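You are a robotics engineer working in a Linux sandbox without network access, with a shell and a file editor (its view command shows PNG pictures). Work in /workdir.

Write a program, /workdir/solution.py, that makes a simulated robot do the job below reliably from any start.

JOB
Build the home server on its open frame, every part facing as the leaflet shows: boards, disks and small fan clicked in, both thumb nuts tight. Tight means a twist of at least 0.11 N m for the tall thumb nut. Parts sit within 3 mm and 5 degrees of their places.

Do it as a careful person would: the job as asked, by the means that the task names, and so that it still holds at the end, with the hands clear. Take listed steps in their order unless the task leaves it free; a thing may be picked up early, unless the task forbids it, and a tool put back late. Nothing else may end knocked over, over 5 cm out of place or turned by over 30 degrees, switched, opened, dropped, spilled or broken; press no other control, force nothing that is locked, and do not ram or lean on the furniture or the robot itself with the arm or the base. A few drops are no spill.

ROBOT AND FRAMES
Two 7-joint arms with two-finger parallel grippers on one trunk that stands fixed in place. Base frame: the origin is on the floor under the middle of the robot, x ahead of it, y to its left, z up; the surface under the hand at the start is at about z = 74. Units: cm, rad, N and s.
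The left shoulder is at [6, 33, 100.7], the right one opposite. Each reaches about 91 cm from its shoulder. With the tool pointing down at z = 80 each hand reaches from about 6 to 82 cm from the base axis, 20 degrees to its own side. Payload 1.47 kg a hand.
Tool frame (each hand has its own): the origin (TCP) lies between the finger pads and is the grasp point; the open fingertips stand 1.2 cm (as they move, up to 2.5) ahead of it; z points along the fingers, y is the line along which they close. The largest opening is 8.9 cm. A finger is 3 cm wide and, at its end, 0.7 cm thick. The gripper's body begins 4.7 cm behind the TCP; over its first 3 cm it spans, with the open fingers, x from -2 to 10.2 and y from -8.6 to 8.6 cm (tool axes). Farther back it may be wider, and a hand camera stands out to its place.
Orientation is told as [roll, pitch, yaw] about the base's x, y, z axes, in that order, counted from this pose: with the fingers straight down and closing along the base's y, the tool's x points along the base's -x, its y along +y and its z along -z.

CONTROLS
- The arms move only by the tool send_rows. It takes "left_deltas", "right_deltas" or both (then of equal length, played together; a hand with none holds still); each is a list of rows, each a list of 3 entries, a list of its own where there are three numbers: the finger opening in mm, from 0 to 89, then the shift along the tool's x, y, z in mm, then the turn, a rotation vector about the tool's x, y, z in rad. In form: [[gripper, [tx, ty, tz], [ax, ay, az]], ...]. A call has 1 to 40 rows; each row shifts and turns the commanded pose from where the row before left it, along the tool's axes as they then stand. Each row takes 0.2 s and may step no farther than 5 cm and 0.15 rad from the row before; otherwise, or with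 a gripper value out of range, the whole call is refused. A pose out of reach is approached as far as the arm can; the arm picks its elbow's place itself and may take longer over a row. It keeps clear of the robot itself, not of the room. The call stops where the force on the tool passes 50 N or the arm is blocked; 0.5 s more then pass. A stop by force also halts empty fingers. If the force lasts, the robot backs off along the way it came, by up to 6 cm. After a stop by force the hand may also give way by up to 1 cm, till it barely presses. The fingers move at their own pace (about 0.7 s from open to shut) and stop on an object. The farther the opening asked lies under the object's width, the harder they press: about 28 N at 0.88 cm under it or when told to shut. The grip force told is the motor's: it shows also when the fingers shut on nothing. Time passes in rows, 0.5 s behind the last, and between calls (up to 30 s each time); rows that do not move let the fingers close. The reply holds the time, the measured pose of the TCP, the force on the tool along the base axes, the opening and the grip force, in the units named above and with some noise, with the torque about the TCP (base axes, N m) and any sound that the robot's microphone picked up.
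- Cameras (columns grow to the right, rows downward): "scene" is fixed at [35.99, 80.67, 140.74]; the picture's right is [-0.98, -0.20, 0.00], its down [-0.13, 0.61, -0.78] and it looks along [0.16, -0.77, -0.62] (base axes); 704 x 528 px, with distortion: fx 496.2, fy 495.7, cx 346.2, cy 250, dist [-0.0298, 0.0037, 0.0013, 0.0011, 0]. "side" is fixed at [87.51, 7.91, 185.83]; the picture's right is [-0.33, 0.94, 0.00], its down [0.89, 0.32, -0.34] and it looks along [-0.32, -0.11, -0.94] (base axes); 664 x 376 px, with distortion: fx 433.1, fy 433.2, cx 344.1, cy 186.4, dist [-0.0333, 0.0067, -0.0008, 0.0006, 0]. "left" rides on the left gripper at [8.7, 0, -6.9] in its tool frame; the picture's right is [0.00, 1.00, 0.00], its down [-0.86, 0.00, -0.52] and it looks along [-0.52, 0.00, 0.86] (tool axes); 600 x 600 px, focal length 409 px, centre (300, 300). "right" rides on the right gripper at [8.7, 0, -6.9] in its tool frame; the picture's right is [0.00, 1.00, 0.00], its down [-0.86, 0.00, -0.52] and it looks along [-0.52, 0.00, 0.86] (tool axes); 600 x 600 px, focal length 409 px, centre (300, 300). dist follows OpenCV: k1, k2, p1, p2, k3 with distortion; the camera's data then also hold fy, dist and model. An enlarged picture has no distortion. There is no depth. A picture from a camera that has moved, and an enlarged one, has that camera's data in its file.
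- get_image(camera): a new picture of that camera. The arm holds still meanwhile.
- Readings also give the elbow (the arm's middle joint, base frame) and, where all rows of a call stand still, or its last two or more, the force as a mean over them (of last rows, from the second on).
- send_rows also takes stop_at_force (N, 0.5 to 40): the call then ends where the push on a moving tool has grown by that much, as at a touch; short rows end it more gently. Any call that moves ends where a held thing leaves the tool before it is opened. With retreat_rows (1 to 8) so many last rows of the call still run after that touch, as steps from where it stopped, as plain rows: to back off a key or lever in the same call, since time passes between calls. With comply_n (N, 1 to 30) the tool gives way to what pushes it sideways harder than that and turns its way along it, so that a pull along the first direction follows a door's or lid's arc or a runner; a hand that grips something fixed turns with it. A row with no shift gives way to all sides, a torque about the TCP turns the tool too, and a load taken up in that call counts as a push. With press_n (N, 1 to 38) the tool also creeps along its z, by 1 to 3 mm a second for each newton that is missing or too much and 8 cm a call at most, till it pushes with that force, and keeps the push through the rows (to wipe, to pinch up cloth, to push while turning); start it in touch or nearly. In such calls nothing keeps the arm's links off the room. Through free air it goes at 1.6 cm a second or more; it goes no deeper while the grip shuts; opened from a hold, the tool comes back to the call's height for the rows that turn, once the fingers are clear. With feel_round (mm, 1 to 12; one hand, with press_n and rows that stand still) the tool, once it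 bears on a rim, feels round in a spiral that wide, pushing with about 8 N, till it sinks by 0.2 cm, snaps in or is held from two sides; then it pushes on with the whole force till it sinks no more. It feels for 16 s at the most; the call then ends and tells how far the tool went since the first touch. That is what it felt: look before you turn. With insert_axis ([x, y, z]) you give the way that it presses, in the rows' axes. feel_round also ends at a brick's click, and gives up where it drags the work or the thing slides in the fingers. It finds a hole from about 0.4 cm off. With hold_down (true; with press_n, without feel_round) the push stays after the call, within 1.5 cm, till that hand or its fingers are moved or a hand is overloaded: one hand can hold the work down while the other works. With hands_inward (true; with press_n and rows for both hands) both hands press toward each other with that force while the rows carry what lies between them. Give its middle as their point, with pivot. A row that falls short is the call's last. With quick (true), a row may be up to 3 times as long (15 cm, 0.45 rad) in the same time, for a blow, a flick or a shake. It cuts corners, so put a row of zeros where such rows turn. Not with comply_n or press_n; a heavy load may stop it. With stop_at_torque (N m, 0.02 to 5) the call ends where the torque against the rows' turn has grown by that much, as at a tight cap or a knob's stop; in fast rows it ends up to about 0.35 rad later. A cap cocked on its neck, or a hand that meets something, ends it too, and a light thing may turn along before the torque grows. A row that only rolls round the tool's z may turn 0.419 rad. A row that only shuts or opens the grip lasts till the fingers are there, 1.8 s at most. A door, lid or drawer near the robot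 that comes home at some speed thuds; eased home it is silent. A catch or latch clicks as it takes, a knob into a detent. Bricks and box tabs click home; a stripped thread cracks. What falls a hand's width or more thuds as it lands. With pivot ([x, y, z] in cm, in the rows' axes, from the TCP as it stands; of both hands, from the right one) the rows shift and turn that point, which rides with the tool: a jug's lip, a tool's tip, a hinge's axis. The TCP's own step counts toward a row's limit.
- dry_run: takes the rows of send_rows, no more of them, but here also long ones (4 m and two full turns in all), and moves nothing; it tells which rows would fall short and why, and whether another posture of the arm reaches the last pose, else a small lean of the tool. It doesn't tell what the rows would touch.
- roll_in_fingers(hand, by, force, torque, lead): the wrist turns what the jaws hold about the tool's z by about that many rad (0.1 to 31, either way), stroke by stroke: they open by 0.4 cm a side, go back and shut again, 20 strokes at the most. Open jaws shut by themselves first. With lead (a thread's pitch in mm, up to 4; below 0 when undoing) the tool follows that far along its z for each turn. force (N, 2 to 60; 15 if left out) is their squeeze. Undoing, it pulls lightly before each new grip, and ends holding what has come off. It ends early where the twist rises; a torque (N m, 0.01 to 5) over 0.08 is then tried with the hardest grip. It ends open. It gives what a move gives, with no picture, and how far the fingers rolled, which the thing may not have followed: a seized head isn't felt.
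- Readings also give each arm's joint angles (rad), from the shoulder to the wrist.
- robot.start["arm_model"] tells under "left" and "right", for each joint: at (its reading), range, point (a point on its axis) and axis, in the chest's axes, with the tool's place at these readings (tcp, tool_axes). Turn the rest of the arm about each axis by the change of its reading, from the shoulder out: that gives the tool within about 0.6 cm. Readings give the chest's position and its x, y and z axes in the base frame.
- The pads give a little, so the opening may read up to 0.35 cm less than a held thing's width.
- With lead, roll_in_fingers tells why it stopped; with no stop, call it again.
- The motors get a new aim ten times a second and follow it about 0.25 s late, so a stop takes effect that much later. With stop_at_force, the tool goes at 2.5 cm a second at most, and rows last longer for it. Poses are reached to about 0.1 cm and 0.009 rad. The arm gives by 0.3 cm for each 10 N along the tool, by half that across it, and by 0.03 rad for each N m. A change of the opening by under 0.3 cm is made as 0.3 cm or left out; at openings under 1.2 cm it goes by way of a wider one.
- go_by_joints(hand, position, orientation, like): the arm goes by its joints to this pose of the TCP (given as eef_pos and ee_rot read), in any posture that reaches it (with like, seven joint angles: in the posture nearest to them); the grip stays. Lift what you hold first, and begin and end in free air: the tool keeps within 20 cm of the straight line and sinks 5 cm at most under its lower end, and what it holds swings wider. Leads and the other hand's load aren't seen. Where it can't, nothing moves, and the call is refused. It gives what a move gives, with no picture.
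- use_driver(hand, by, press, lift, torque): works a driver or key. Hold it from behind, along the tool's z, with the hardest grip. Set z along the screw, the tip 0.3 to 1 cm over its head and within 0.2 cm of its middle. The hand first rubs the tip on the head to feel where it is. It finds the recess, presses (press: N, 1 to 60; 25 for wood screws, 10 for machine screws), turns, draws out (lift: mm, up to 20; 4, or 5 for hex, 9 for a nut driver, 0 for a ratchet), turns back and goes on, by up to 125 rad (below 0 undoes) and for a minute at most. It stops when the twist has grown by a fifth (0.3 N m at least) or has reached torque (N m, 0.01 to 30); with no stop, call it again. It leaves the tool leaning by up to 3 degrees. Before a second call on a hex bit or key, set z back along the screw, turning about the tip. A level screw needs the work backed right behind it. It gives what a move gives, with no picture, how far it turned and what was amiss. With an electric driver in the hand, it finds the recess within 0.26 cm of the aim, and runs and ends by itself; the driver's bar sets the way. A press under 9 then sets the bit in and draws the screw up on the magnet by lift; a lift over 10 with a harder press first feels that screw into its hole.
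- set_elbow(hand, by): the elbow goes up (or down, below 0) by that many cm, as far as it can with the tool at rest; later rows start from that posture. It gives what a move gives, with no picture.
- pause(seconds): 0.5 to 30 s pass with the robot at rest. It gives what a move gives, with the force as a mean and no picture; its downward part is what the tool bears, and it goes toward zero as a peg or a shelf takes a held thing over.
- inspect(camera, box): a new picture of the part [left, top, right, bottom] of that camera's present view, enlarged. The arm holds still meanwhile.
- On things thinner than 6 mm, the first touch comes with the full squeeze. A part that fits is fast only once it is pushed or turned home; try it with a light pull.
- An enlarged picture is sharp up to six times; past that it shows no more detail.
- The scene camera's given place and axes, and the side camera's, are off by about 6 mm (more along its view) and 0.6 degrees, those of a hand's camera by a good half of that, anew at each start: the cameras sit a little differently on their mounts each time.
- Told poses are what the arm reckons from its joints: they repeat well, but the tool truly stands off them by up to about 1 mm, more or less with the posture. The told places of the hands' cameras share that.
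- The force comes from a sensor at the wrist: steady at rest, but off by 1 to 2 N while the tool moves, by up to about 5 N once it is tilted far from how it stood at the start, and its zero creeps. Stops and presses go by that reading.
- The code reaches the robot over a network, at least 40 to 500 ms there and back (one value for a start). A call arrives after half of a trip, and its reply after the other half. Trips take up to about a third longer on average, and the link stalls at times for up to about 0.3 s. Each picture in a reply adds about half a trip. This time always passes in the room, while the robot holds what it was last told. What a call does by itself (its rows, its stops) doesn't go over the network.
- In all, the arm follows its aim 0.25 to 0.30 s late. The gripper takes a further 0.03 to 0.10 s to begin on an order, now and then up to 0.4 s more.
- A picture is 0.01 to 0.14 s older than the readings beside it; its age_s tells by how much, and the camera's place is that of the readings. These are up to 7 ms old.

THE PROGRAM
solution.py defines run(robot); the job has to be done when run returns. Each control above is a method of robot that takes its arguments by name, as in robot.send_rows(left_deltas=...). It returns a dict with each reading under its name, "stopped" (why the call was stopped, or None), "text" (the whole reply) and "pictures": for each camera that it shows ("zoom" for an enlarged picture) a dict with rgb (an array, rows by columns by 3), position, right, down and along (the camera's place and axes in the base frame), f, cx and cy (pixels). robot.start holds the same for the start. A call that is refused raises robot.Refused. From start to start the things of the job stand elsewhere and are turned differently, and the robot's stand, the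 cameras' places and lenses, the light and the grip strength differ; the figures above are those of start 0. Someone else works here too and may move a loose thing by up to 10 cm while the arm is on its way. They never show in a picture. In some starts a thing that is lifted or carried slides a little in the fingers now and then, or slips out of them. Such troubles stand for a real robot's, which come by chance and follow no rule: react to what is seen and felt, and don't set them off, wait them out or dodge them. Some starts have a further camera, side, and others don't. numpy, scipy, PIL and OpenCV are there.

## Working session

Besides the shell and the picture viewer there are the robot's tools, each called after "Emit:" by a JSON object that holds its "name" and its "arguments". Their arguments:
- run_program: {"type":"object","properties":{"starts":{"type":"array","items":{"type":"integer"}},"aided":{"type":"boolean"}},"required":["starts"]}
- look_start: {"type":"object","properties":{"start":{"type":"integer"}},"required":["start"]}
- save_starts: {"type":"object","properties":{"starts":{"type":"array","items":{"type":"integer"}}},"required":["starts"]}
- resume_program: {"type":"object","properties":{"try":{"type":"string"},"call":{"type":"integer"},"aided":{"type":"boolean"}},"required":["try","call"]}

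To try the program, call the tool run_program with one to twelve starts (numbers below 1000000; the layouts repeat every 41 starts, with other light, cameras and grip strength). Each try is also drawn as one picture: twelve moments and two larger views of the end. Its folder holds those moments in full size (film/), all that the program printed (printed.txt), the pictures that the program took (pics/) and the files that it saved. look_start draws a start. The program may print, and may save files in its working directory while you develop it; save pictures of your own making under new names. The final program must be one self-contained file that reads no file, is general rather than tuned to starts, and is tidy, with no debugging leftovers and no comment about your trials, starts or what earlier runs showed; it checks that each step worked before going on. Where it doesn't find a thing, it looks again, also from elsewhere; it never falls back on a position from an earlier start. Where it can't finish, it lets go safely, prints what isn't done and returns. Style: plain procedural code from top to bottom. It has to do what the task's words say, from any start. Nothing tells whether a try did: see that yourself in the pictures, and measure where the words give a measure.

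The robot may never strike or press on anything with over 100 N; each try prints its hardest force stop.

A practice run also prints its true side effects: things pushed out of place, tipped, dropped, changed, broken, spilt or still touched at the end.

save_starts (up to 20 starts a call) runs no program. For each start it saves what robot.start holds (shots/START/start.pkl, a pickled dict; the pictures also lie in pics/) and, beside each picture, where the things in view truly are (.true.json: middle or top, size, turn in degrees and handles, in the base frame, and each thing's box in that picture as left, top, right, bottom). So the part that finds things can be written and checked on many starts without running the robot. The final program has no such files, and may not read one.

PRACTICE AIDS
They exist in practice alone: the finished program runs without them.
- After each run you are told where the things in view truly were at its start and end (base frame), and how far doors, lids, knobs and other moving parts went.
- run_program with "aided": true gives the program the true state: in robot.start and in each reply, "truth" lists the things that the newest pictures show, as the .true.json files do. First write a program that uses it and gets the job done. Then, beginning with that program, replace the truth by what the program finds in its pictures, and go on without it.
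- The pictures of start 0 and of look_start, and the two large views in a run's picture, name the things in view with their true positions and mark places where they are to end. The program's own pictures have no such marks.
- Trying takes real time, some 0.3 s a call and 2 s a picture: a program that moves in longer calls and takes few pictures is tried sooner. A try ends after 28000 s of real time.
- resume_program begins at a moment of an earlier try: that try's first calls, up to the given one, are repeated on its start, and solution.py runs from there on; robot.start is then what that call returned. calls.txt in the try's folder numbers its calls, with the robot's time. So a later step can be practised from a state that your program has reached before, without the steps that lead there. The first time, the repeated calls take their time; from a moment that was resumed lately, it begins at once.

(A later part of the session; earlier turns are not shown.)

```bash
cd /workdir; mkdir -p dev view; cat > dev/tab.py <<'E'
import json,pickle,glob
import numpy as np
for s in range(30):
    d=pickle.load(open(f'shots/{s}/start.pkl','rb'))
    T={}
    for f in glob.glob(f'shots/{s}/pics/*.true.json'):
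        for t in json.load(open(f))['things']:
            T[(t['name'],tuple(t['centre']))]=t
    print('START',s,list(d['pictures']),d['left_eef_pos'],d['right_eef_pos'],d['pictures']['scene']['position'],d['pictures']['scene']['rgb'].shape,d['pictures']['left']['rgb'].shape,d['pictures']['left']['f'])
    if s<8:
      for k in sorted(T):
        t=T[k]; print('   ',t['name'],t['centre'],t['size'],t['yaw'],t['tilt'],t['foot_top_z'])
E
python3 dev/tab.py
cat > dev/mont.py <<'E'
import pickle,sys
import numpy as np, cv2
from PIL import Image
def mont(ims,cols,w,h):
    rows=(len(ims)+cols-1)//cols
    M=np.zeros((rows*h,cols*w,3),np.uint8)
    for i,(n,im) in enumerate(ims):
        s=min(w/im.shape[1],h/im.shape[0])
        r=cv2.resize(im,None,fx=s,fy=s,interpolation=cv2.INTER_AREA)[:h,:w].copy()
        cv2.putText(r,str(n),(5,20),0,0.7,(255,255,0),2)
        M[(i//cols)*h:(i//cols)*h+r.shape[0],(i%cols)*w:(i%cols)*w+r.shape[1]]=r
    return M
if __name__=='__main__':
    D=[pickle.load(open(f'shots/{s}/start.pkl','rb')) for s in range(30)]
    Image.fromarray(mont([(s,D[s]['pictures']['scene']['rgb']) for s in range(12)],4,480,360)).save('view/m_scene.png')
    Image.fromarray(mont([(s,D[s]['pictures'][c]['rgb']) for s in range(1,7) for c in('right','left')],4,480,480)).save('view/m_hand.png')
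E
python3 dev/mont.py
```

```text
START 0 ['scene', 'right', 'left', 'side'] [45.13, 10.3, 101.59] [47.05, -32.75, 101.16] [ 35.99  80.67 140.74] (528, 704, 3) (600, 600, 3) 409.2
    blue disk [44.9, -37.8, 78.1] [0.7, 10.0, 7.0] -89.0 0 [74.6, 81.6]
    blue disk [45.0, -42.0, 78.1] [0.7, 10.0, 7.0] -89.0 0 [74.6, 81.6]
    copper cooler [46.0, 41.1, 75.8] [5.6, 10.2, 3.6] -18.0 0 [74.0, 77.6]
    large case fan [55.7, -30.5, 78.0] [8.0, 8.0, 2.5] -93.0 90 [74.0, 82.0]
    large case fan [59.1, -41.2, 78.0] [8.0, 8.0, 2.5] -99.0 90 [74.0, 82.0]
    motherboard [62.9, 25.5, 77.0] [17.0, 17.0, 3.4] -92.0 9 [74.0, 80.1]
    network card [54.8, -55.8, 74.7] [9.2, 1.8, 6.6] -150.0 90 [73.6, 75.8]
    open computer frame [60.1, -3.7, 75.7] [33.0, 22.5, 3.4] -96.0 0 [74.0, 77.4]
    power supply [78.6, -30.5, 78.1] [4.0, 15.0, 8.2] -126.0 0 [74.0, 82.1]
    processor [44.5, 24.9, 75.3] [4.0, 4.0, 0.7] -73.0 0 [75.0, 75.7]
    red memory stick [44.7, -25.2, 76.3] [0.7, 13.3, 3.4] -89.0 1 [74.6, 78.0]
    red memory stick [44.8, -29.4, 76.3] [0.7, 13.3, 3.4] -89.0 1 [74.6, 78.0]
    slotted parts holder [44.9, -33.6, 75.2] [20.0, 15.0, 2.4] -89.0 0 [74.0, 76.4]
    small orange fan [35.0, 34.8, 74.7] [5.0, 5.0, 1.4] -29.0 0 [74.0, 75.4]
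    tall thumb nut [36.3, 21.6, 74.8] [1.7, 1.6, 4.2] -79.0 89 [74.0, 75.6]
    tall thumb nut [42.6, 2.4, 74.8] [1.7, 1.6, 4.2] -57.0 89 [74.0, 75.6]
START 1 ['scene', 'right', 'left', 'side'] [44.23, 35.6, 101.33] [45.96, -5.46, 101.39] [-44.02 132.53 184.57] (528, 704, 3) (600, 600, 3) 409.2
    blue disk [47.8, -27.5, 78.1] [0.7, 10.0, 7.0] -83.0 0 [74.6, 81.6]
    blue disk [48.3, -31.7, 78.1] [0.7, 10.0, 7.0] -83.0 0 [74.6, 81.6]
    copper cooler [52.0, 56.1, 75.8] [5.6, 10.2, 3.6] 90.0 0 [74.0, 77.6]
    large case fan [60.2, -23.3, 78.0] [8.0, 8.0, 2.5] -78.0 90 [74.0, 82.0]
    large case fan [73.5, -23.8, 78.0] [8.0, 8.0, 2.5] -115.0 90 [74.0, 82.0]
    motherboard [65.9, 39.7, 77.1] [17.0, 17.0, 3.4] -80.0 0 [75.4, 78.8]
    network card [71.1, -39.3, 74.7] [9.2, 1.8, 6.6] 137.0 90 [73.6, 75.8]
    open computer frame [58.2, 9.2, 75.7] [33.0, 22.5, 3.4] -92.0 0 [74.0, 77.4]
    power supply [68.2, -13.3, 78.1] [4.0, 15.0, 8.2] -95.0 0 [74.0, 82.1]
    processor [52.2, 34.0, 75.3] [4.0, 4.0, 0.7] -97.0 0 [75.0, 75.7]
    red memory stick [46.4, -15.1, 76.3] [0.7, 13.3, 3.4] -83.0 1 [74.6, 78.0]
    red memory stick [46.8, -19.2, 76.3] [0.7, 13.3, 3.4] -83.0 1 [74.6, 78.0]
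    slotted parts holder [47.3, -23.4, 75.2] [20.0, 15.0, 2.4] -83.0 0 [74.0, 76.4]
    small orange fan [41.9, 54.7, 74.7] [5.0, 5.0, 1.4] -66.0 0 [74.0, 75.4]
    tall thumb nut [40.4, -7.0, 74.8] [1.7, 1.6, 4.2] -150.0 89 [74.0, 75.6]
    tall thumb nut [42.4, 45.6, 74.8] [1.7, 1.6, 4.2] -152.0 89 [74.0, 75.6]
START 2 ['scene', 'right', 'left', 'side'] [38.33, 8.0, 107.42] [44.53, -21.87, 101.14] [ 15.6   78.37 149.64] (528, 704, 3) (600, 600, 3) 409.2
    blue disk [56.2, -38.2, 78.1] [0.7, 10.0, 7.0] -84.0 0 [74.6, 81.6]
    blue disk [56.7, -42.4, 78.1] [0.7, 10.0, 7.0] -84.0 0 [74.6, 81.6]
    copper cooler [48.6, 27.4, 75.8] [5.6, 10.2, 3.6] -98.0 0 [74.0, 77.6]
    large case fan [70.3, -39.6, 78.0] [8.0, 8.0, 2.5] -96.0 90 [74.0, 82.0]
    large case fan [80.8, -41.4, 78.0] [8.0, 8.0, 2.5] -99.0 90 [74.0, 82.0]
    motherboard [61.7, 42.5, 75.7] [17.0, 17.0, 3.4] 100.0 0 [74.0, 77.4]
    network card [72.0, -54.5, 74.7] [9.2, 1.8, 6.6] 107.0 90 [73.6, 75.8]
    open computer frame [66.5, -5.0, 75.7] [33.0, 22.5, 3.4] -90.0 0 [74.0, 77.4]
    power supply [76.8, -31.2, 78.1] [4.0, 15.0, 8.2] -90.0 0 [74.0, 82.1]
    processor [47.1, 14.1, 75.3] [4.0, 4.0, 0.7] -86.0 0 [75.0, 75.7]
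    red memory stick [55.0, -25.7, 76.3] [0.7, 13.3, 3.4] -84.0 1 [74.6, 78.0]
    red memory stick [55.4, -29.9, 76.3] [0.7, 13.3, 3.4] -84.0 1 [74.6, 78.0]
    slotted parts holder [55.8, -34.0, 75.2] [20.0, 15.0, 2.4] -84.0 0 [74.0, 76.4]
    small orange fan [46.3, 42.0, 74.7] [5.0, 5.0, 1.4] 17.0 0 [74.0, 75.4]
    tall thumb nut [48.2, -7.2, 74.8] [1.7, 1.6, 4.2] -23.0 89 [74.0, 75.6]
    tall thumb nut [52.5, 19.6, 74.8] [1.7, 1.6, 4.2] 148.0 89 [74.0, 75.6]
START 3 ['scene', 'right', 'left', 'side'] [43.2, 28.75, 101.9] [38.51, -7.28, 106.72] [ 23.06  85.99 151.13] (528, 704, 3) (600, 600, 3) 409.2
    blue disk [39.0, -25.0, 78.1] [0.7, 10.0, 7.0] -85.0 0 [74.6, 81.6]
    blue disk [39.4, -29.1, 78.1] [0.7, 10.0, 7.0] -85.0 0 [74.6, 81.6]
    copper cooler [30.2, 42.1, 75.8] [5.6, 10.2, 3.6] 161.0 0 [74.0, 77.6]
    large case fan [53.7, -26.5, 78.0] [8.0, 8.0, 2.5] -94.0 90 [74.0, 82.0]
    large case fan [67.6, -22.2, 78.0] [8.0, 8.0, 2.5] -114.0 90 [74.0, 82.0]
    motherboard [55.7, 52.1, 76.9] [17.0, 17.0, 3.4] -18.0 7 [74.0, 79.8]
    network card [51.4, -39.2, 74.7] [9.2, 1.8, 6.6] -175.0 90 [73.6, 75.8]
    open computer frame [51.4, 9.5, 75.7] [33.0, 22.5, 3.4] -95.0 0 [74.0, 77.4]
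    pink foam pad [55.2, 44.3, 74.7] [12.0, 12.0, 1.4] -93.0 0 [74.0, 75.4]
    power supply [71.2, 3.8, 78.1] [4.0, 15.0, 8.2] 28.0 0 [74.0, 82.1]
    processor [38.7, 38.5, 75.3] [4.0, 4.0, 0.7] -75.0 0 [75.0, 75.7]
    red memory stick [38.0, -12.5, 76.3] [0.7, 13.3, 3.4] -85.0 1 [74.6, 78.0]
    red memory stick [38.3, -16.6, 76.3] [0.7, 13.3, 3.4] -85.0 1 [74.6, 78.0]
    small orange fan [39.1, 45.9, 74.7] [5.0, 5.0, 1.4] 88.0 0 [74.0, 75.4]
    tall thumb nut [35.2, 14.4, 74.8] [1.7, 1.6, 4.2] -34.0 89 [74.0, 75.6]
    tall thumb nut [50.8, 34.6, 74.8] [1.7, 1.6, 4.2] 91.0 89 [74.0, 75.6]
START 4 ['scene', 'right', 'left', 'side'] [47.64, 32.58, 100.49] [45.81, -6.59, 101.23] [ 84.36  84.53 165.9 ] (528, 704, 3) (600, 600, 3) 409.2
    blue disk [50.1, -25.7, 78.1] [0.7, 10.0, 7.0] -91.0 0 [74.6, 81.6]
    blue disk [50.2, -21.5, 78.1] [0.7, 10.0, 7.0] -91.0 0 [74.6, 81.6]
    copper cooler [49.8, 48.6, 75.8] [5.6, 10.2, 3.6] -97.0 0 [74.0, 77.6]
    large case fan [63.1, -20.1, 78.0] [8.0, 8.0, 2.5] -119.0 90 [74.0, 82.0]
    large case fan [78.6, -21.6, 78.0] [8.0, 8.0, 2.5] -70.0 90 [74.0, 82.0]
    motherboard [71.6, 55.2, 76.5] [17.0, 17.0, 3.4] 24.0 5 [74.0, 79.1]
    network card [48.8, 5.7, 74.7] [9.2, 1.8, 6.6] 96.0 90 [73.6, 75.8]
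    open computer frame [69.4, 14.0, 75.7] [33.0, 22.5, 3.4] -97.0 0 [74.0, 77.4]
    power supply [87.7, -16.7, 78.1] [4.0, 15.0, 8.2] 13.0 0 [74.0, 82.1]
    processor [47.3, 36.2, 75.3] [4.0, 4.0, 0.7] -91.0 0 [75.0, 75.7]
    red memory stick [50.4, -13.1, 76.3] [0.7, 13.3, 3.4] -91.0 1 [74.6, 78.0]
    red memory stick [50.5, -8.9, 76.3] [0.7, 13.3, 3.4] -91.0 1 [74.6, 78.0]
    slotted parts holder [50.3, -17.3, 75.2] [20.0, 15.0, 2.4] -91.0 0 [74.0, 76.4]
    small orange fan [55.3, 63.9, 74.7] [5.0, 5.0, 1.4] 128.0 0 [74.0, 75.4]
    tall thumb nut [43.5, 17.1, 74.8] [1.7, 1.6, 4.2] -37.0 89 [74.0, 75.6]
    tall thumb nut [52.0, 55.6, 74.8] [1.7, 1.6, 4.2] -138.0 89 [74.0, 75.6]
START 5 ['scene', 'right', 'left', 'side'] [44.88, 26.43, 100.78] [41.99, -19.47, 101.36] [ 87.07 105.22 170.77] (528, 704, 3) (600, 600, 3) 409.2
    blue disk [36.2, -29.6, 78.1] [0.7, 10.0, 7.0] -88.0 0 [74.6, 81.6]
    blue disk [36.4, -33.8, 78.1] [0.7, 10.0, 7.0] -88.0 0 [74.6, 81.6]
    copper cooler [36.4, 36.4, 75.8] [5.6, 10.2, 3.6] -94.0 0 [74.0, 77.6]
    large case fan [50.0, -26.0, 78.0] [8.0, 8.0, 2.5] -72.0 90 [74.0, 82.0]
    large case fan [67.2, -25.5, 78.0] [8.0, 8.0, 2.5] -117.0 90 [74.0, 82.0]
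    motherboard [55.8, 42.7, 77.1] [17.0, 17.0, 3.4] 133.0 0 [75.4, 78.8]
    network card [56.2, -40.0, 74.7] [9.2, 1.8, 6.6] 70.0 90 [73.6, 75.8]
    open computer frame [50.8, 4.0, 75.7] [33.0, 22.5, 3.4] -90.0 0 [74.0, 77.4]
    power supply [72.0, -7.9, 78.1] [4.0, 15.0, 8.2] 163.0 0 [74.0, 82.1]
    processor [32.6, 17.9, 75.3] [4.0, 4.0, 0.7] -113.0 0 [75.0, 75.7]
    red memory stick [35.7, -17.1, 76.3] [0.7, 13.3, 3.4] -88.0 1 [74.6, 78.0]
    red memory stick [35.8, -21.3, 76.3] [0.7, 13.3, 3.4] -88.0 1 [74.6, 78.0]
    slotted parts holder [36.0, -25.4, 75.2] [20.0, 15.0, 2.4] -88.0 0 [74.0, 76.4]
    small orange fan [39.3, 51.4, 74.7] [5.0, 5.0, 1.4] 7.0 0 [74.0, 75.4]
    tall thumb nut [33.5, 9.3, 74.8] [1.7, 1.6, 4.2] -175.0 89 [74.0, 75.6]
    tall thumb nut [36.6, 1.9, 74.8] [1.7, 1.6, 4.2] 179.0 89 [74.0, 75.6]
START 6 ['scene', 'right', 'left', 'side'] [46.21, 39.32, 103.0] [45.88, -6.2, 101.74] [  0.69  85.18 141.91] (528, 704, 3) (600, 600, 3) 409.2
    blue disk [41.4, -24.5, 78.1] [0.7, 10.0, 7.0] -88.0 0 [74.6, 81.6]
    blue disk [41.6, -28.7, 78.1] [0.7, 10.0, 7.0] -88.0 0 [74.6, 81.6]
    copper cooler [42.6, 43.9, 75.8] [5.6, 10.2, 3.6] -90.0 0 [74.0, 77.6]
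    large case fan [55.4, -23.2, 78.0] [8.0, 8.0, 2.5] -73.0 90 [74.0, 82.0]
    large case fan [76.9, -16.8, 78.0] [8.0, 8.0, 2.5] -86.0 90 [74.0, 82.0]
    motherboard [61.1, 54.0, 76.7] [17.0, 17.0, 3.4] 125.0 5 [74.0, 79.5]
    network card [39.0, -38.1, 74.7] [9.2, 1.8, 6.6] 173.0 90 [73.6, 75.8]
    open computer frame [58.8, 11.0, 75.7] [33.0, 22.5, 3.4] -89.0 0 [74.0, 77.4]
    power supply [59.0, -12.0, 78.1] [4.0, 15.0, 8.2] -100.0 0 [74.0, 82.1]
    processor [40.7, 26.3, 75.3] [4.0, 4.0, 0.7] -124.0 0 [75.0, 75.7]
    red memory stick [40.9, -11.9, 76.3] [0.7, 13.3, 3.4] -88.0 1 [74.6, 78.0]
    red memory stick [41.1, -16.1, 76.3] [0.7, 13.3, 3.4] -88.0 1 [74.6, 78.0]
    slotted parts holder [41.2, -20.3, 75.2] [20.0, 15.0, 2.4] -88.0 0 [74.0, 76.4]
    small orange fan [41.2, 55.3, 74.7] [5.0, 5.0, 1.4] -151.0 0 [74.0, 75.4]
    tall thumb nut [34.3, 36.6, 74.8] [1.7, 1.6, 4.2] -179.0 89 [74.0, 75.6]
    tall thumb nut [44.1, 36.8, 74.8] [1.7, 1.6, 4.2] -113.0 89 [74.0, 75.6]
START 7 ['scene', 'right', 'left', 'side'] [42.95, 17.22, 102.77] [49.47, -19.52, 99.13] [ 44.95  90.17 139.63] (528, 704, 3) (600, 600, 3) 409.2
    blue disk [37.1, -35.8, 78.1] [0.7, 10.0, 7.0] -95.0 0 [74.6, 81.6]
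    blue disk [37.4, -31.7, 78.1] [0.7, 10.0, 7.0] -95.0 0 [74.6, 81.6]
    copper cooler [40.1, 34.9, 75.8] [5.6, 10.2, 3.6] -89.0 0 [74.0, 77.6]
    large case fan [53.9, -29.7, 78.0] [8.0, 8.0, 2.5] -75.0 90 [74.0, 82.0]
    large case fan [70.1, -19.4, 78.0] [8.0, 8.0, 2.5] -56.0 90 [74.0, 82.0]
    motherboard [57.9, 33.2, 77.1] [17.0, 17.0, 3.4] 97.0 0 [75.4, 78.8]
    network card [54.8, -18.6, 74.7] [9.2, 1.8, 6.6] 58.0 90 [73.6, 75.8]
    open computer frame [51.5, 5.0, 75.7] [33.0, 22.5, 3.4] -90.0 0 [74.0, 77.4]
    power supply [70.1, -5.7, 78.1] [4.0, 15.0, 8.2] -152.0 0 [74.0, 82.1]
    processor [30.5, 27.3, 75.3] [4.0, 4.0, 0.7] -74.0 0 [75.0, 75.7]
    red memory stick [38.2, -23.3, 76.3] [0.7, 13.3, 3.4] -95.0 1 [74.6, 78.0]
    red memory stick [38.5, -19.1, 76.3] [0.7, 13.3, 3.4] -95.0 1 [74.6, 78.0]
    slotted parts holder [37.8, -27.5, 75.2] [20.0, 15.0, 2.4] -95.0 0 [74.0, 76.4]
    small orange fan [41.7, 45.4, 74.7] [5.0, 5.0, 1.4] 92.0 0 [74.0, 75.4]
    tall thumb nut [35.2, 15.6, 74.8] [1.7, 1.6, 4.2] 13.0 89 [74.0, 75.6]
    tall thumb nut [38.8, 53.3, 74.8] [1.7, 1.6, 4.2] 135.0 89 [74.0, 75.6]
START 8 ['scene', 'right', 'left', 'side'] [44.36, 34.56, 100.88] [46.23, 0.59, 100.45] [ 76.62  78.68 159.92] (528, 704, 3) (600, 600, 3) 409.2
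START 9 ['scene', 'right', 'left', 'side'] [48.45, 22.48, 99.7] [48.25, -19.28, 97.95] [ 80.97  80.63 148.49] (528, 704, 3) (600, 600, 3) 409.2
START 10 ['scene', 'right', 'left', 'side'] [48.42, 22.57, 97.76] [41.15, -21.19, 104.11] [ 85.03  76.96 167.81] (528, 704, 3) (600, 600, 3) 409.2
START 11 ['scene', 'right', 'left', 'side'] [43.62, 38.59, 108.03] [45.39, -9.22, 104.26] [ -6.9   82.98 153.7 ] (528, 704, 3) (600, 600, 3) 409.2
START 12 ['scene', 'right', 'left', 'side'] [41.31, 20.88, 108.22] [47.67, -13.53, 98.36] [  0.27 108.55 177.59] (528, 704, 3) (600, 600, 3) 409.2
START 13 ['scene', 'right', 'left', 'side'] [42.51, 18.43, 107.31] [54.12, -32.75, 101.86] [-11.68 180.77 209.2 ] (528, 704, 3) (600, 600, 3) 409.2
START 14 ['scene', 'right', 'left', 'side'] [42.43, 28.08, 100.62] [44.33, -13.3, 97.96] [ 82.77  93.16 146.93] (528, 704, 3) (600, 600, 3) 409.2
START 15 ['scene', 'right', 'left', 'side'] [39.24, 24.59, 108.61] [44.16, -13.93, 105.72] [ 27.18  98.36 150.92] (528, 704, 3) (600, 600, 3) 409.2
START 16 ['scene', 'right', 'left', 'side'] [37.41, 11.6, 108.72] [49.08, -23.92, 98.99] [  0.72  78.09 143.22] (528, 704, 3) (600, 600, 3) 409.2
START 17 ['scene', 'right', 'left', 'side'] [38.11, 8.98, 106.67] [41.06, -21.32, 104.35] [ 66.35 127.78 211.36] (528, 704, 3) (600, 600, 3) 409.2
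START 18 ['scene', 'right', 'left', 'side'] [44.75, 23.03, 98.66] [50.94, -21.23, 99.74] [ 40.42  61.2  168.93] (528, 704, 3) (600, 600, 3) 409.2
START 19 ['scene', 'right', 'left', 'side'] [44.52, 25.01, 99.85] [43.6, -15.34, 102.56] [  2.49 117.77 219.36] (528, 704, 3) (600, 600, 3) 409.2
START 20 ['scene', 'right', 'left', 'side'] [42.54, 18.28, 105.41] [38.85, -25.16, 108.78] [ 12.78  80.01 156.68] (528, 704, 3) (600, 600, 3) 409.2
START 21 ['scene', 'right', 'left', 'side'] [37.97, 26.54, 108.72] [38.13, -8.93, 106.88] [-43.23 103.23 211.22] (528, 704, 3) (600, 600, 3) 409.2
START 22 ['scene', 'right', 'left', 'side'] [46.81, 43.78, 102.99] [45.97, -5.01, 98.98] [ 81.93 -31.75 169.54] (528, 704, 3) (600, 600, 3) 409.2
START 23 ['scene', 'right', 'left', 'side'] [41.4, 20.71, 103.92] [54.71, -24.25, 99.78] [ 97.31 -43.28 166.99] (528, 704, 3) (600, 600, 3) 409.2
START 24 ['scene', 'right', 'left', 'side'] [44.93, 11.06, 101.44] [40.07, -23.15, 104.38] [ 21.6  107.71 161.4 ] (528, 704, 3) (600, 600, 3) 409.2
START 25 ['scene', 'right', 'left', 'side'] [43.27, 16.42, 104.55] [45.65, -25.32, 102.54] [ 78.28 137.45 198.02] (528, 704, 3) (600, 600, 3) 409.2
START 26 ['scene', 'right', 'left', 'side'] [47.55, 25.73, 99.9] [49.19, -10.0, 104.16] [-32.94  99.36 207.46] (528, 704, 3) (600, 600, 3) 409.2
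START 27 ['scene', 'right', 'left', 'side'] [48.6, 25.99, 101.98] [43.15, -16.77, 104.1] [ 74.77 -56.52 168.21] (528, 704, 3) (600, 600, 3) 409.2
START 28 ['scene', 'right', 'left', 'side'] [41.94, 19.67, 101.3] [36.56, -14.09, 107.83] [ 29.12  87.49 148.69] (528, 704, 3) (600, 600, 3) 409.2
START 29 ['scene', 'right', 'left', 'side'] [42.52, 18.15, 102.71] [43.93, -14.44, 104.52] [  4.42  84.   141.95] (528, 704, 3) (600, 600, 3) 409.2
```

View /workdir/view/m_scene.png

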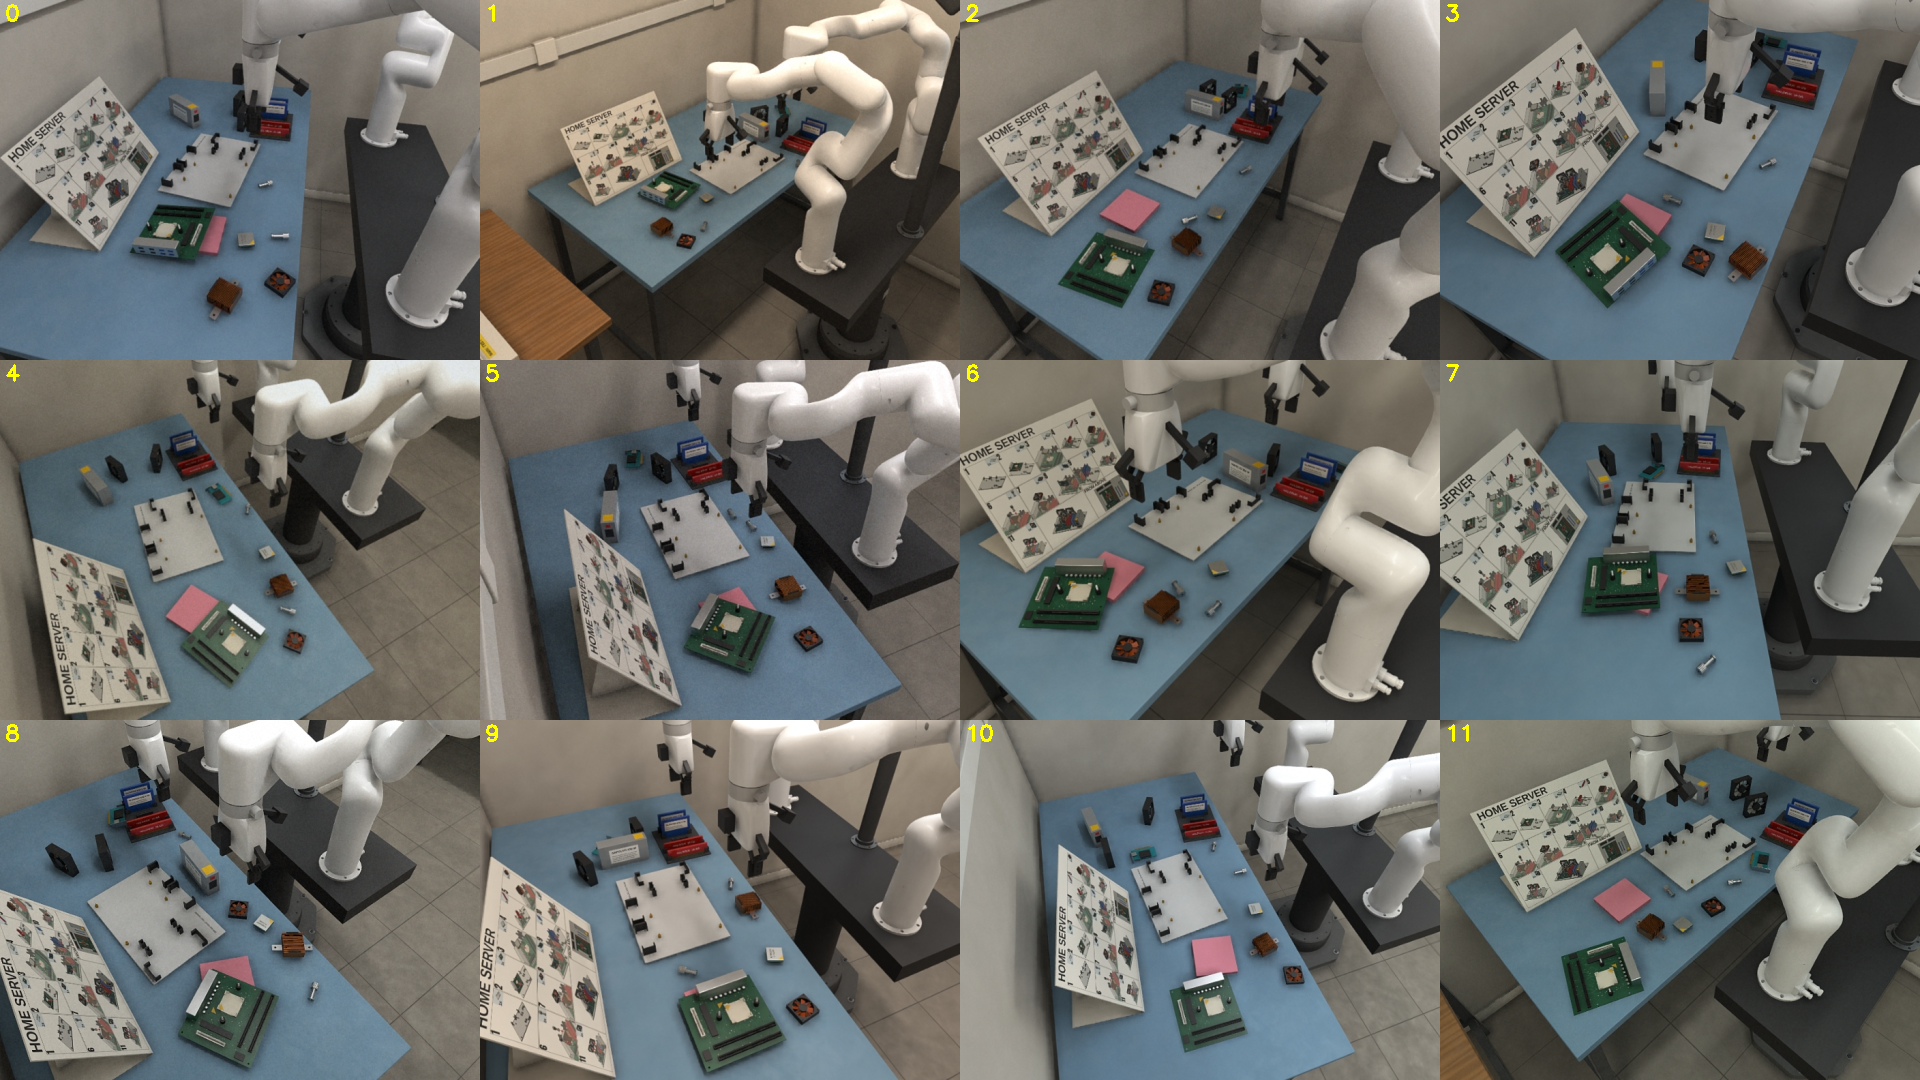

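View /workdir/view/m_hand.png

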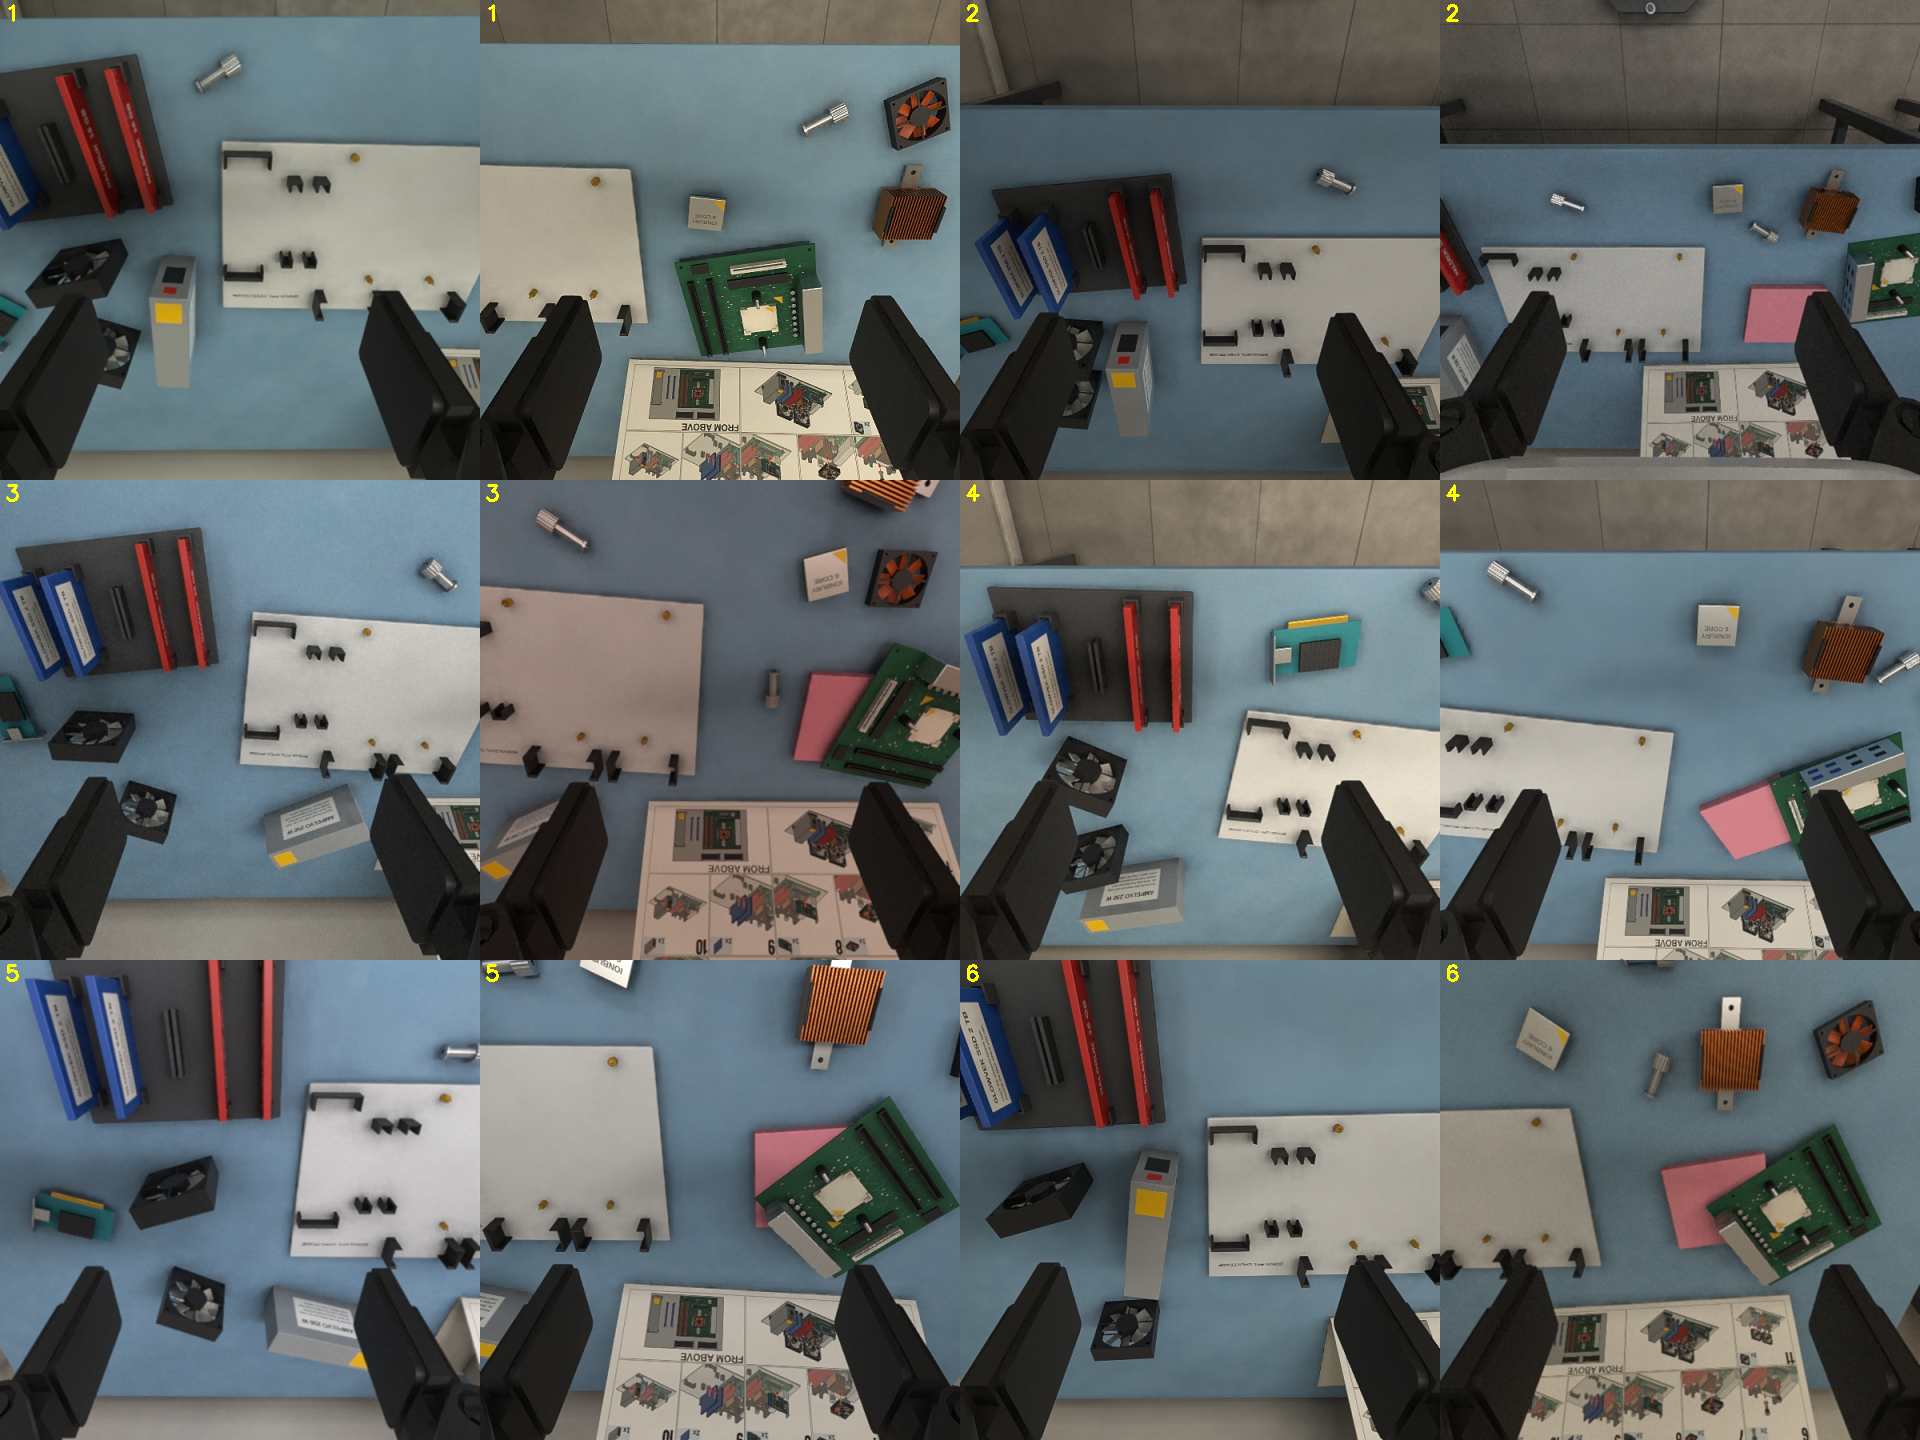

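```bash
cd /workdir; cat > dev/tab.py <<'E'
import json,pickle,glob
import numpy as np
def truth(s):
    T={}
    for f in glob.glob(f'/workdir/shots/{s}/pics/*.true.json'):
        for t in json.load(open(f))['things']:
            T[(t['name'],tuple(t['centre']))]=t
    return list(T.values())
if __name__=='__main__':
  names=['open computer frame','motherboard','power supply','network card','slotted parts holder','processor']
  allk=set();sz={}
  for s in range(30):
    T=truth(s)
    o=f'{s:2d} '
    for n in names:
        for t in T:
            if t['name']==n: o+=f"|{t['centre'][0]:3.0f},{t['centre'][1]:3.0f},{t['yaw']:4.0f}"+(f",{t['tilt']:2d},{t['foot_top_z'][0]}" if n=='motherboard' else '')
    print(o)
    for t in T:
        sz.setdefault(t['name'],set()).add((tuple(t['size']),t['tilt'],t['centre'][2])); allk|=set(t)
  for k,v in sz.items(): print(k,v if k!='motherboard' else '')
  print(allk)
  for n in sz:
    A=np.array([t['centre'][:2]+[t['yaw']] for s in range(30) for t in truth(s) if t['name']==n])
    print(n,len(A),A.min(0),A.max(0))
E
python3 dev/tab.py
cat > solution.py <<'E'
import numpy as np
from PIL import Image
def run(robot):
    p=robot.start['pictures']
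    r=robot.send_rows(left_deltas=[[89,[-20,0,-10],[0,0,0]]]*8)
    print(r['text'])
    print(list(r), list(r['pictures']))
    r=robot.get_image(camera='left')
    print(r['text'])
    for i in range(3):
      for j in range(3):
        r=robot.inspect(camera='left',box=[100+j*170,150+i*130,270+j*170,320+i*130])
    print(r['text'], {k:(v if k!='rgb' else v.shape) for k,v in r['pictures']['zoom'].items()})
    r=robot.inspect(camera='scene',box=[0,100,240,370])
    r=robot.inspect(camera='side',box=[250,280,480,376])
E
```

```text
 0 | 60, -4, -96| 63, 26, -92, 9,74.0| 79,-30,-126| 55,-56,-150| 45,-34, -89| 44, 25, -73
 1 | 58,  9, -92| 66, 40, -80, 0,75.4| 68,-13, -95| 71,-39, 137| 47,-23, -83| 52, 34, -97
 2 | 66, -5, -90| 62, 42, 100, 0,74.0| 77,-31, -90| 72,-54, 107| 56,-34, -84| 47, 14, -86
 3 | 51, 10, -95| 56, 52, -18, 7,74.0| 71,  4,  28| 51,-39,-175| 39, 38, -75
 4 | 69, 14, -97| 72, 55,  24, 5,74.0| 88,-17,  13| 49,  6,  96| 50,-17, -91| 47, 36, -91
 5 | 51,  4, -90| 56, 43, 133, 0,75.4| 72, -8, 163| 56,-40,  70| 36,-25, -88| 33, 18,-113
 6 | 59, 11, -89| 61, 54, 125, 5,74.0| 59,-12,-100| 39,-38, 173| 41,-20, -88| 41, 26,-124
 7 | 52,  5, -90| 58, 33,  97, 0,75.4| 70, -6,-152| 55,-19,  58| 38,-28, -95| 30, 27, -74
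 8 | 60, 18,  96| 59, 52, 120, 0,75.4| 42, 12, 178| 51,-25,-114| 38, 37, -72
 9 | 62,  5, -90| 60, 43,  89, 0,75.4| 68,-21, -90| 72,-31,  40| 48,-24, -91| 43, 32,-113
10 | 70,  7, -85| 73, 48,  87, 0,74.0| 92,-31,-172| 76,-14, 179| 48, 22, -98
11 | 53, 12, -93| 39, 64,  67, 0,74.0| 77, -9, -86| 35,  2, -62| 37,-18, -82| 34, 39, -91
12 | 48,  5,  -2| 64, 43,  -8, 0,75.4| 78, -7,   6| 46,-40,  55| 47,-20, -91| 42, 33, -67
13 | 70,  2, -86| 74, 30,  85, 0,75.4| 74,-23,  79| 49,-33,  13| 53,-33, -86| 49, 17, -58
14 | 68, 10, -98| 72, 52, 121, 5,74.0| 75,-14,  79| 69,-37,-103| 52,-24, -96| 48, 31, -53
15 | 56, 11, -85| 52, 60,  -1, 6,74.0| 84,-14,-125| 70,-38,  21| 45,-27, -93| 39, 33,-122
16 | 67, -1,-100| 67, 33,  55, 0,75.4| 73,-24, -97| 85,-40, 121| 53,-32, -89| 47, 17, -98
17 | 58, -4, -85| 62, 42, 112, 4,74.0| 64,-30, -90| 42,-53, 144| 43,-36, -86| 41, 18, -81
18 | 62,  3, -95| 73, 43, -98,11,74.0| 92,-14, -79| 73,-36,  16| 54,-26, -90| 58, 27,-108
19 | 62, 10, -90| 65, 51, -21, 7,74.0| 66,-40,  66| 43,  2, -45| 48,-23, -89| 40, 29, -86
20 | 61, -1,  94| 58, 46,-110, 5,74.0| 65,-47, -80| 41,-34,  -7| 41,-34, -97| 48, 21, -75
21 | 54,  7, -94| 55, 48,  97, 4,74.0| 65,-20, -81| 42,-44,  50| 38,-26, -88| 32, 26, -77
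22 | 52, 16, 177| 53, 66, -50, 6,74.0| 82,  3, 142| 66, -6,-109| 44,-20,-111| 47, 34, -76
23 | 62,  6, -90| 68, 38, -80, 8,74.0| 83, -6, 133| 73,-35,  98| 51,-31, -93| 46, 26, -70
24 | 52, -2, -89| 54, 25, -90, 0,75.4| 77,-11,-159| 26,-37, -96| 34, 12, -93
25 | 51, -2, -92| 55, 39,  84, 0,75.3| 71,-20, 146| 30, -7,  11| 39,-34,-111| 34, 15, -87
26 | 60,  7, -86| 68, 47,  75, 0,75.4| 84,-16,   9| 56,-40,   5| 48,-22, -90| 46, 37, -76
27 | 58,  7, -84| 58, 35, -90, 0,75.4| 76,-16, -99| 74,-35, -78| 46,-23,-100| 39, 26,-102
28 | 57, 10,  98| 65, 44,-179,11,74.0| 63,-14,-107| 42,-23, -12| 42,-23,-102| 48, 32,-122
29 | 62,  5, -90| 68, 50,-178, 7,74.0| 74,-17,  92| 74,-28, 164| 41, 19, -93
open computer frame {((33.0, 22.5, 3.4), 0, 75.7)}
processor {((4.0, 4.0, 0.7), 0, 75.3)}
copper cooler {((5.6, 10.2, 3.6), 0, 75.8)}
large case fan {((8.0, 8.0, 2.5), 90, 78.0)}
power supply {((4.0, 15.0, 8.2), 0, 78.1)}
motherboard 
small orange fan {((5.0, 5.0, 1.4), 0, 74.7)}
tall thumb nut {((1.7, 1.6, 4.2), 89, 74.8)}
red memory stick {((0.7, 13.3, 3.4), 1, 76.3)}
blue disk {((0.7, 10.0, 7.0), 0, 78.1)}
network card {((9.2, 1.8, 6.6), 1, 77.9), ((9.2, 1.8, 6.6), 90, 74.7), ((9.2, 1.8, 6.6), 82, 75.2), ((9.2, 1.8, 6.6), 5, 77.9)}
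slotted parts holder {((20.0, 15.0, 2.4), 0, 75.2)}
pink foam pad {((12.0, 12.0, 1.4), 0, 74.7)}
black foam pad {((2.8, 2.8, 1.0), 0, 74.5)}
{'size', 'yaw', 'box', 'foot_top_z', 'name', 'tilt', 'centre'}
open computer frame 30 [  48.2   -5.  -100. ] [ 70.2  17.5 177. ]
processor 30 [  30.5   11.7 -124. ] [ 58.3  39.4 -53. ]
copper cooler 30 [  30.2    2.2 -151. ] [ 66.6  56.1 161. ]
large case fan 60 [  50.   -43.9 -123. ] [ 88.8  -8.8 -55. ]
power supply 30 [  42.3  -46.9 -172. ] [ 91.8  12.5 178. ]
motherboard 30 [  38.8   25.  -179. ] [ 74.2  66.4 133. ]
small orange fan 30 [  32.2   10.2 -177. ] [ 59.2  63.9 176. ]
tall thumb nut 60 [  30.   -15.6 -179. ] [ 79.3  58.2 179. ]
red memory stick 60 [  35.6  -36.5 -111. ] [ 55.4  -8.9 -82. ]
blue disk 60 [  35.6  -49.1 -111. ] [ 56.7 -21.5 -82. ]
network card 30 [  26.4  -55.8 -175. ] [ 84.7   5.7 179. ]
slotted parts holder 25 [  36.   -35.8 -111. ] [ 55.8 -17.3 -82. ]
pink foam pad 3 [  54.9   33.7 -114. ] [ 65.8  44.9 -93. ]
black foam pad 2 [ 34.3  11.7 -93. ] [ 40.9  18.9 -93. ]
```

Emit:
{"name": "run_program", "arguments": {"starts": [0], "aided": true}}

```text
start 0: the program crashed; ended at 5 s after 5 calls; force stops 0; side effects: none; picture: runs/004_start0/film.png
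truly, at the start (base frame, cm): open computer frame middle [60.1, -3.7, 75.7], turned -96.0 degrees; processor middle [44.5, 24.9, 75.3], turned -73.0 degrees; copper cooler middle [46.0, 41.1, 75.8], turned -18.0 degrees; large case fan middle [59.1, -41.2, 78.0], turned -99.0 degrees; large case fan middle [55.7, -30.5, 78.0], turned -93.0 degrees; power supply middle [78.6, -30.5, 78.1], turned -126.0 degrees; motherboard middle [62.9, 25.5, 77.0], turned -92.0 degrees; small orange fan middle [35.0, 34.8, 74.7], turned -29.0 degrees; tall thumb nut middle [36.3, 21.6, 74.8], turned -79.0 degrees; tall thumb nut middle [42.6, 2.4, 74.8], turned -57.0 degrees; red memory stick middle [44.7, -25.2, 76.3], turned -89.0 degrees; blue disk middle [44.9, -37.8, 78.1], turned -89.0 degrees; red memory stick middle [44.8, -29.4, 76.3], turned -89.0 degrees; blue disk middle [45.0, -42.0, 78.1], turned -89.0 degrees; network card middle [54.8, -55.8, 74.7], turned -150.0 degrees; slotted parts holder middle [44.9, -33.6, 75.2], turned -89.0 degrees
truly, at the end (base frame, cm): open computer frame middle [60.1, -3.7, 75.7], turned -96.0 degrees; processor middle [44.5, 24.9, 75.3], turned -73.0 degrees; copper cooler middle [46.0, 41.1, 75.8], turned -18.0 degrees; large case fan middle [59.1, -41.2, 78.0], turned -99.0 degrees; large case fan middle [55.7, -30.5, 78.0], turned -93.0 degrees; power supply middle [78.6, -30.5, 78.1], turned -126.0 degrees; motherboard middle [62.9, 25.5, 77.0], turned -92.0 degrees; small orange fan middle [35.0, 34.8, 74.7], turned -29.0 degrees; tall thumb nut middle [36.3, 21.6, 74.8], turned -79.0 degrees; tall thumb nut middle [42.6, 2.4, 74.8], turned -57.0 degrees; red memory stick middle [44.7, -25.2, 76.3], turned -89.0 degrees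; blue disk middle [44.9, -37.8, 78.1], turned -89.0 degrees; red memory stick middle [44.8, -29.4, 76.3], turned -89.0 degrees; blue disk middle [45.0, -42.0, 78.1], turned -89.0 degrees; network card middle [54.8, -55.8, 74.7], turned -150.0 degrees; slotted parts holder middle [44.9, -33.6, 75.2], turned -89.0 degrees
time: 2.4
left_eef_pos: [61.14, 10.31, 109.63]
left_ee_rot: [0.0, 0.0, 0.0]
left_wrist_force: [-0.2, -0.1, 0.1]
left_moment: [0.01, -0.04, 0.0]
left_gripper_width: 8.89
left_gripper_force: 0.1
left_joint angles: [0.387, 0.492, 0.005, 1.005, -0.002, 1.644, -2.751]
left_elbow: [23.11, 26.0, 124.1]
right_eef_pos: [47.03, -32.74, 101.16]
right_ee_rot: [-0.002, 0.0, -0.002]
right_wrist_force: [-0.1, -0.1, -0.1]
right_moment: [0.01, -0.01, 0.0]
right_gripper_width: 8.89
right_gripper_force: 0.0
right_joint angles: [1.244, -0.51, -1.035, 2.126, -0.449, 1.319, -2.751]
right_elbow: [6.39, -45.8, 127.6]
left joints allow a turn about the tool's z of: [0.349, -6.109]
chest position: [-0.01, -0.02, 100.68]
chest axes: [[1.0, 0.0, 0.0], [0.0, 1.0, 0.0], [0.0, 0.0, 1.0]]
['stopped', 'text', 'time', 'left_eef_pos', 'left_ee_rot', 'left_wrist_force', 'left_moment', 'left_gripper_width', 'left_gripper_force', 'left_joint angles', 'left_elbow', 'right_eef_pos', 'right_ee_rot', 'right_wrist_force', 'right_moment', 'right_gripper_width', 'right_gripper_force', 'right_joint angles', 'right_elbow', "left joints allow a turn about the tool's z of", 'chest position', 'chest axes', 'truth', 'pictures'] []
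taken
Traceback (most recent call last):
  File "solution.py", line 12, in run
    r=robot.inspect(camera='left',box=[100+j*170,150+i*130,270+j*170,320+i*130])
Refused: 610 is not a number from 0 to 600
```

```bash
cd /workdir; ls -R runs/004_start0; cat runs/004_start0/calls.txt; cat runs/004_start0/pics/*zoom*.json | head -c 1500
```

```text
runs/004_start0:
calls.txt
film
film.png
pics
printed.txt
solution.py

runs/004_start0/film:
00_0s.png
01_0s.png
02_0s.png
03_0s.png
04_0s.png
05_0s.png
06_5s.png
07_5s.png
08_5s.png
09_5s.png
10_5s.png
11_5s.png

runs/004_start0/pics:
000_left.json
000_left.png
000_right.json
000_right.png
000_scene.json
000_scene.png
000_side.json
000_side.png
002_left.json
002_left.png
003_zoom.json
003_zoom.png
004_zoom.json
004_zoom.png
1 2.4 s send_rows
2 2.8 s get_image
3 3.3 s inspect
4 3.9 s inspect
{"position": [52.46, 10.25, 116.47], "right": [0.0007, 1.0, 0.0001], "down": [0.856, -0.0006, 0.5169], "along": [0.5169, -0.0003, -0.856], "f": 1444.3, "cx": 705.9, "cy": 529.4, "age_s": 0.083}{"position": [52.46, 10.25, 116.47], "right": [0.0007, 1.0, 0.0001], "down": [0.856, -0.0006, 0.5169], "along": [0.5169, -0.0003, -0.856], "f": 1444.3, "cx": 105.9, "cy": 529.4, "age_s": 0.102}
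```

```bash
cd /workdir; cat > dev/base.py <<'E'
import numpy as np
from scipy.spatial.transform import Rotation as Rot
R0=np.diag([-1.,1,-1])
def tool_R(rpy): return Rot.from_euler('xyz',rpy).as_matrix()@R0
def pose(r,h): return np.array(r[h+'_eef_pos'],float), tool_R(r[h+'_ee_rot'])
def rows_to(p0,Ra,p1,Rb,g,step=4.5,turn=0.14):
    rv=Rot.from_matrix(Ra.T@Rb).as_rotvec()
    n=int(max(1,np.ceil(np.linalg.norm(p1-p0)/step),np.ceil(np.linalg.norm(rv)/turn)))
    rows=[];R=Ra
    for i in range(n):
        rows.append([g,list(R.T@(p1-p0)/n*10),list(rv/n)])
        R=R@Rot.from_rotvec(rv/n).as_matrix()
    return rows
def goto(robot,r,h,p,R,g=89,**k):
    p0,Ra=pose(r,h)
    rows=rows_to(p0,Ra,np.array(p,float),R,g)
    for i in range(0,len(rows),40):
        r=robot.send_rows(**{h+'_deltas':rows[i:i+40]},**k)
    print(h,np.round(p,2),'->',r[h+'_eef_pos'],r[h+'_ee_rot'],r['stopped'],r[h+'_joint angles'])
    return r
E
cat dev/base.py > solution.py; cat >> solution.py <<'E'
def run(robot):
    r=robot.start
    r=goto(robot,r,'left',[52,24,104],tool_R([0,-0.1,0]))
    r=robot.get_image(camera='left')
    r=goto(robot,r,'left',[58,22,112],tool_R([0,-0.45,0]))
    r=robot.get_image(camera='left')
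    for j in range(2):
      for i in range(3):
        r=robot.inspect(camera='left',box=[100+i*135,120+j*135,250+i*135,270+j*135])
E
```

```text
(no output)
```

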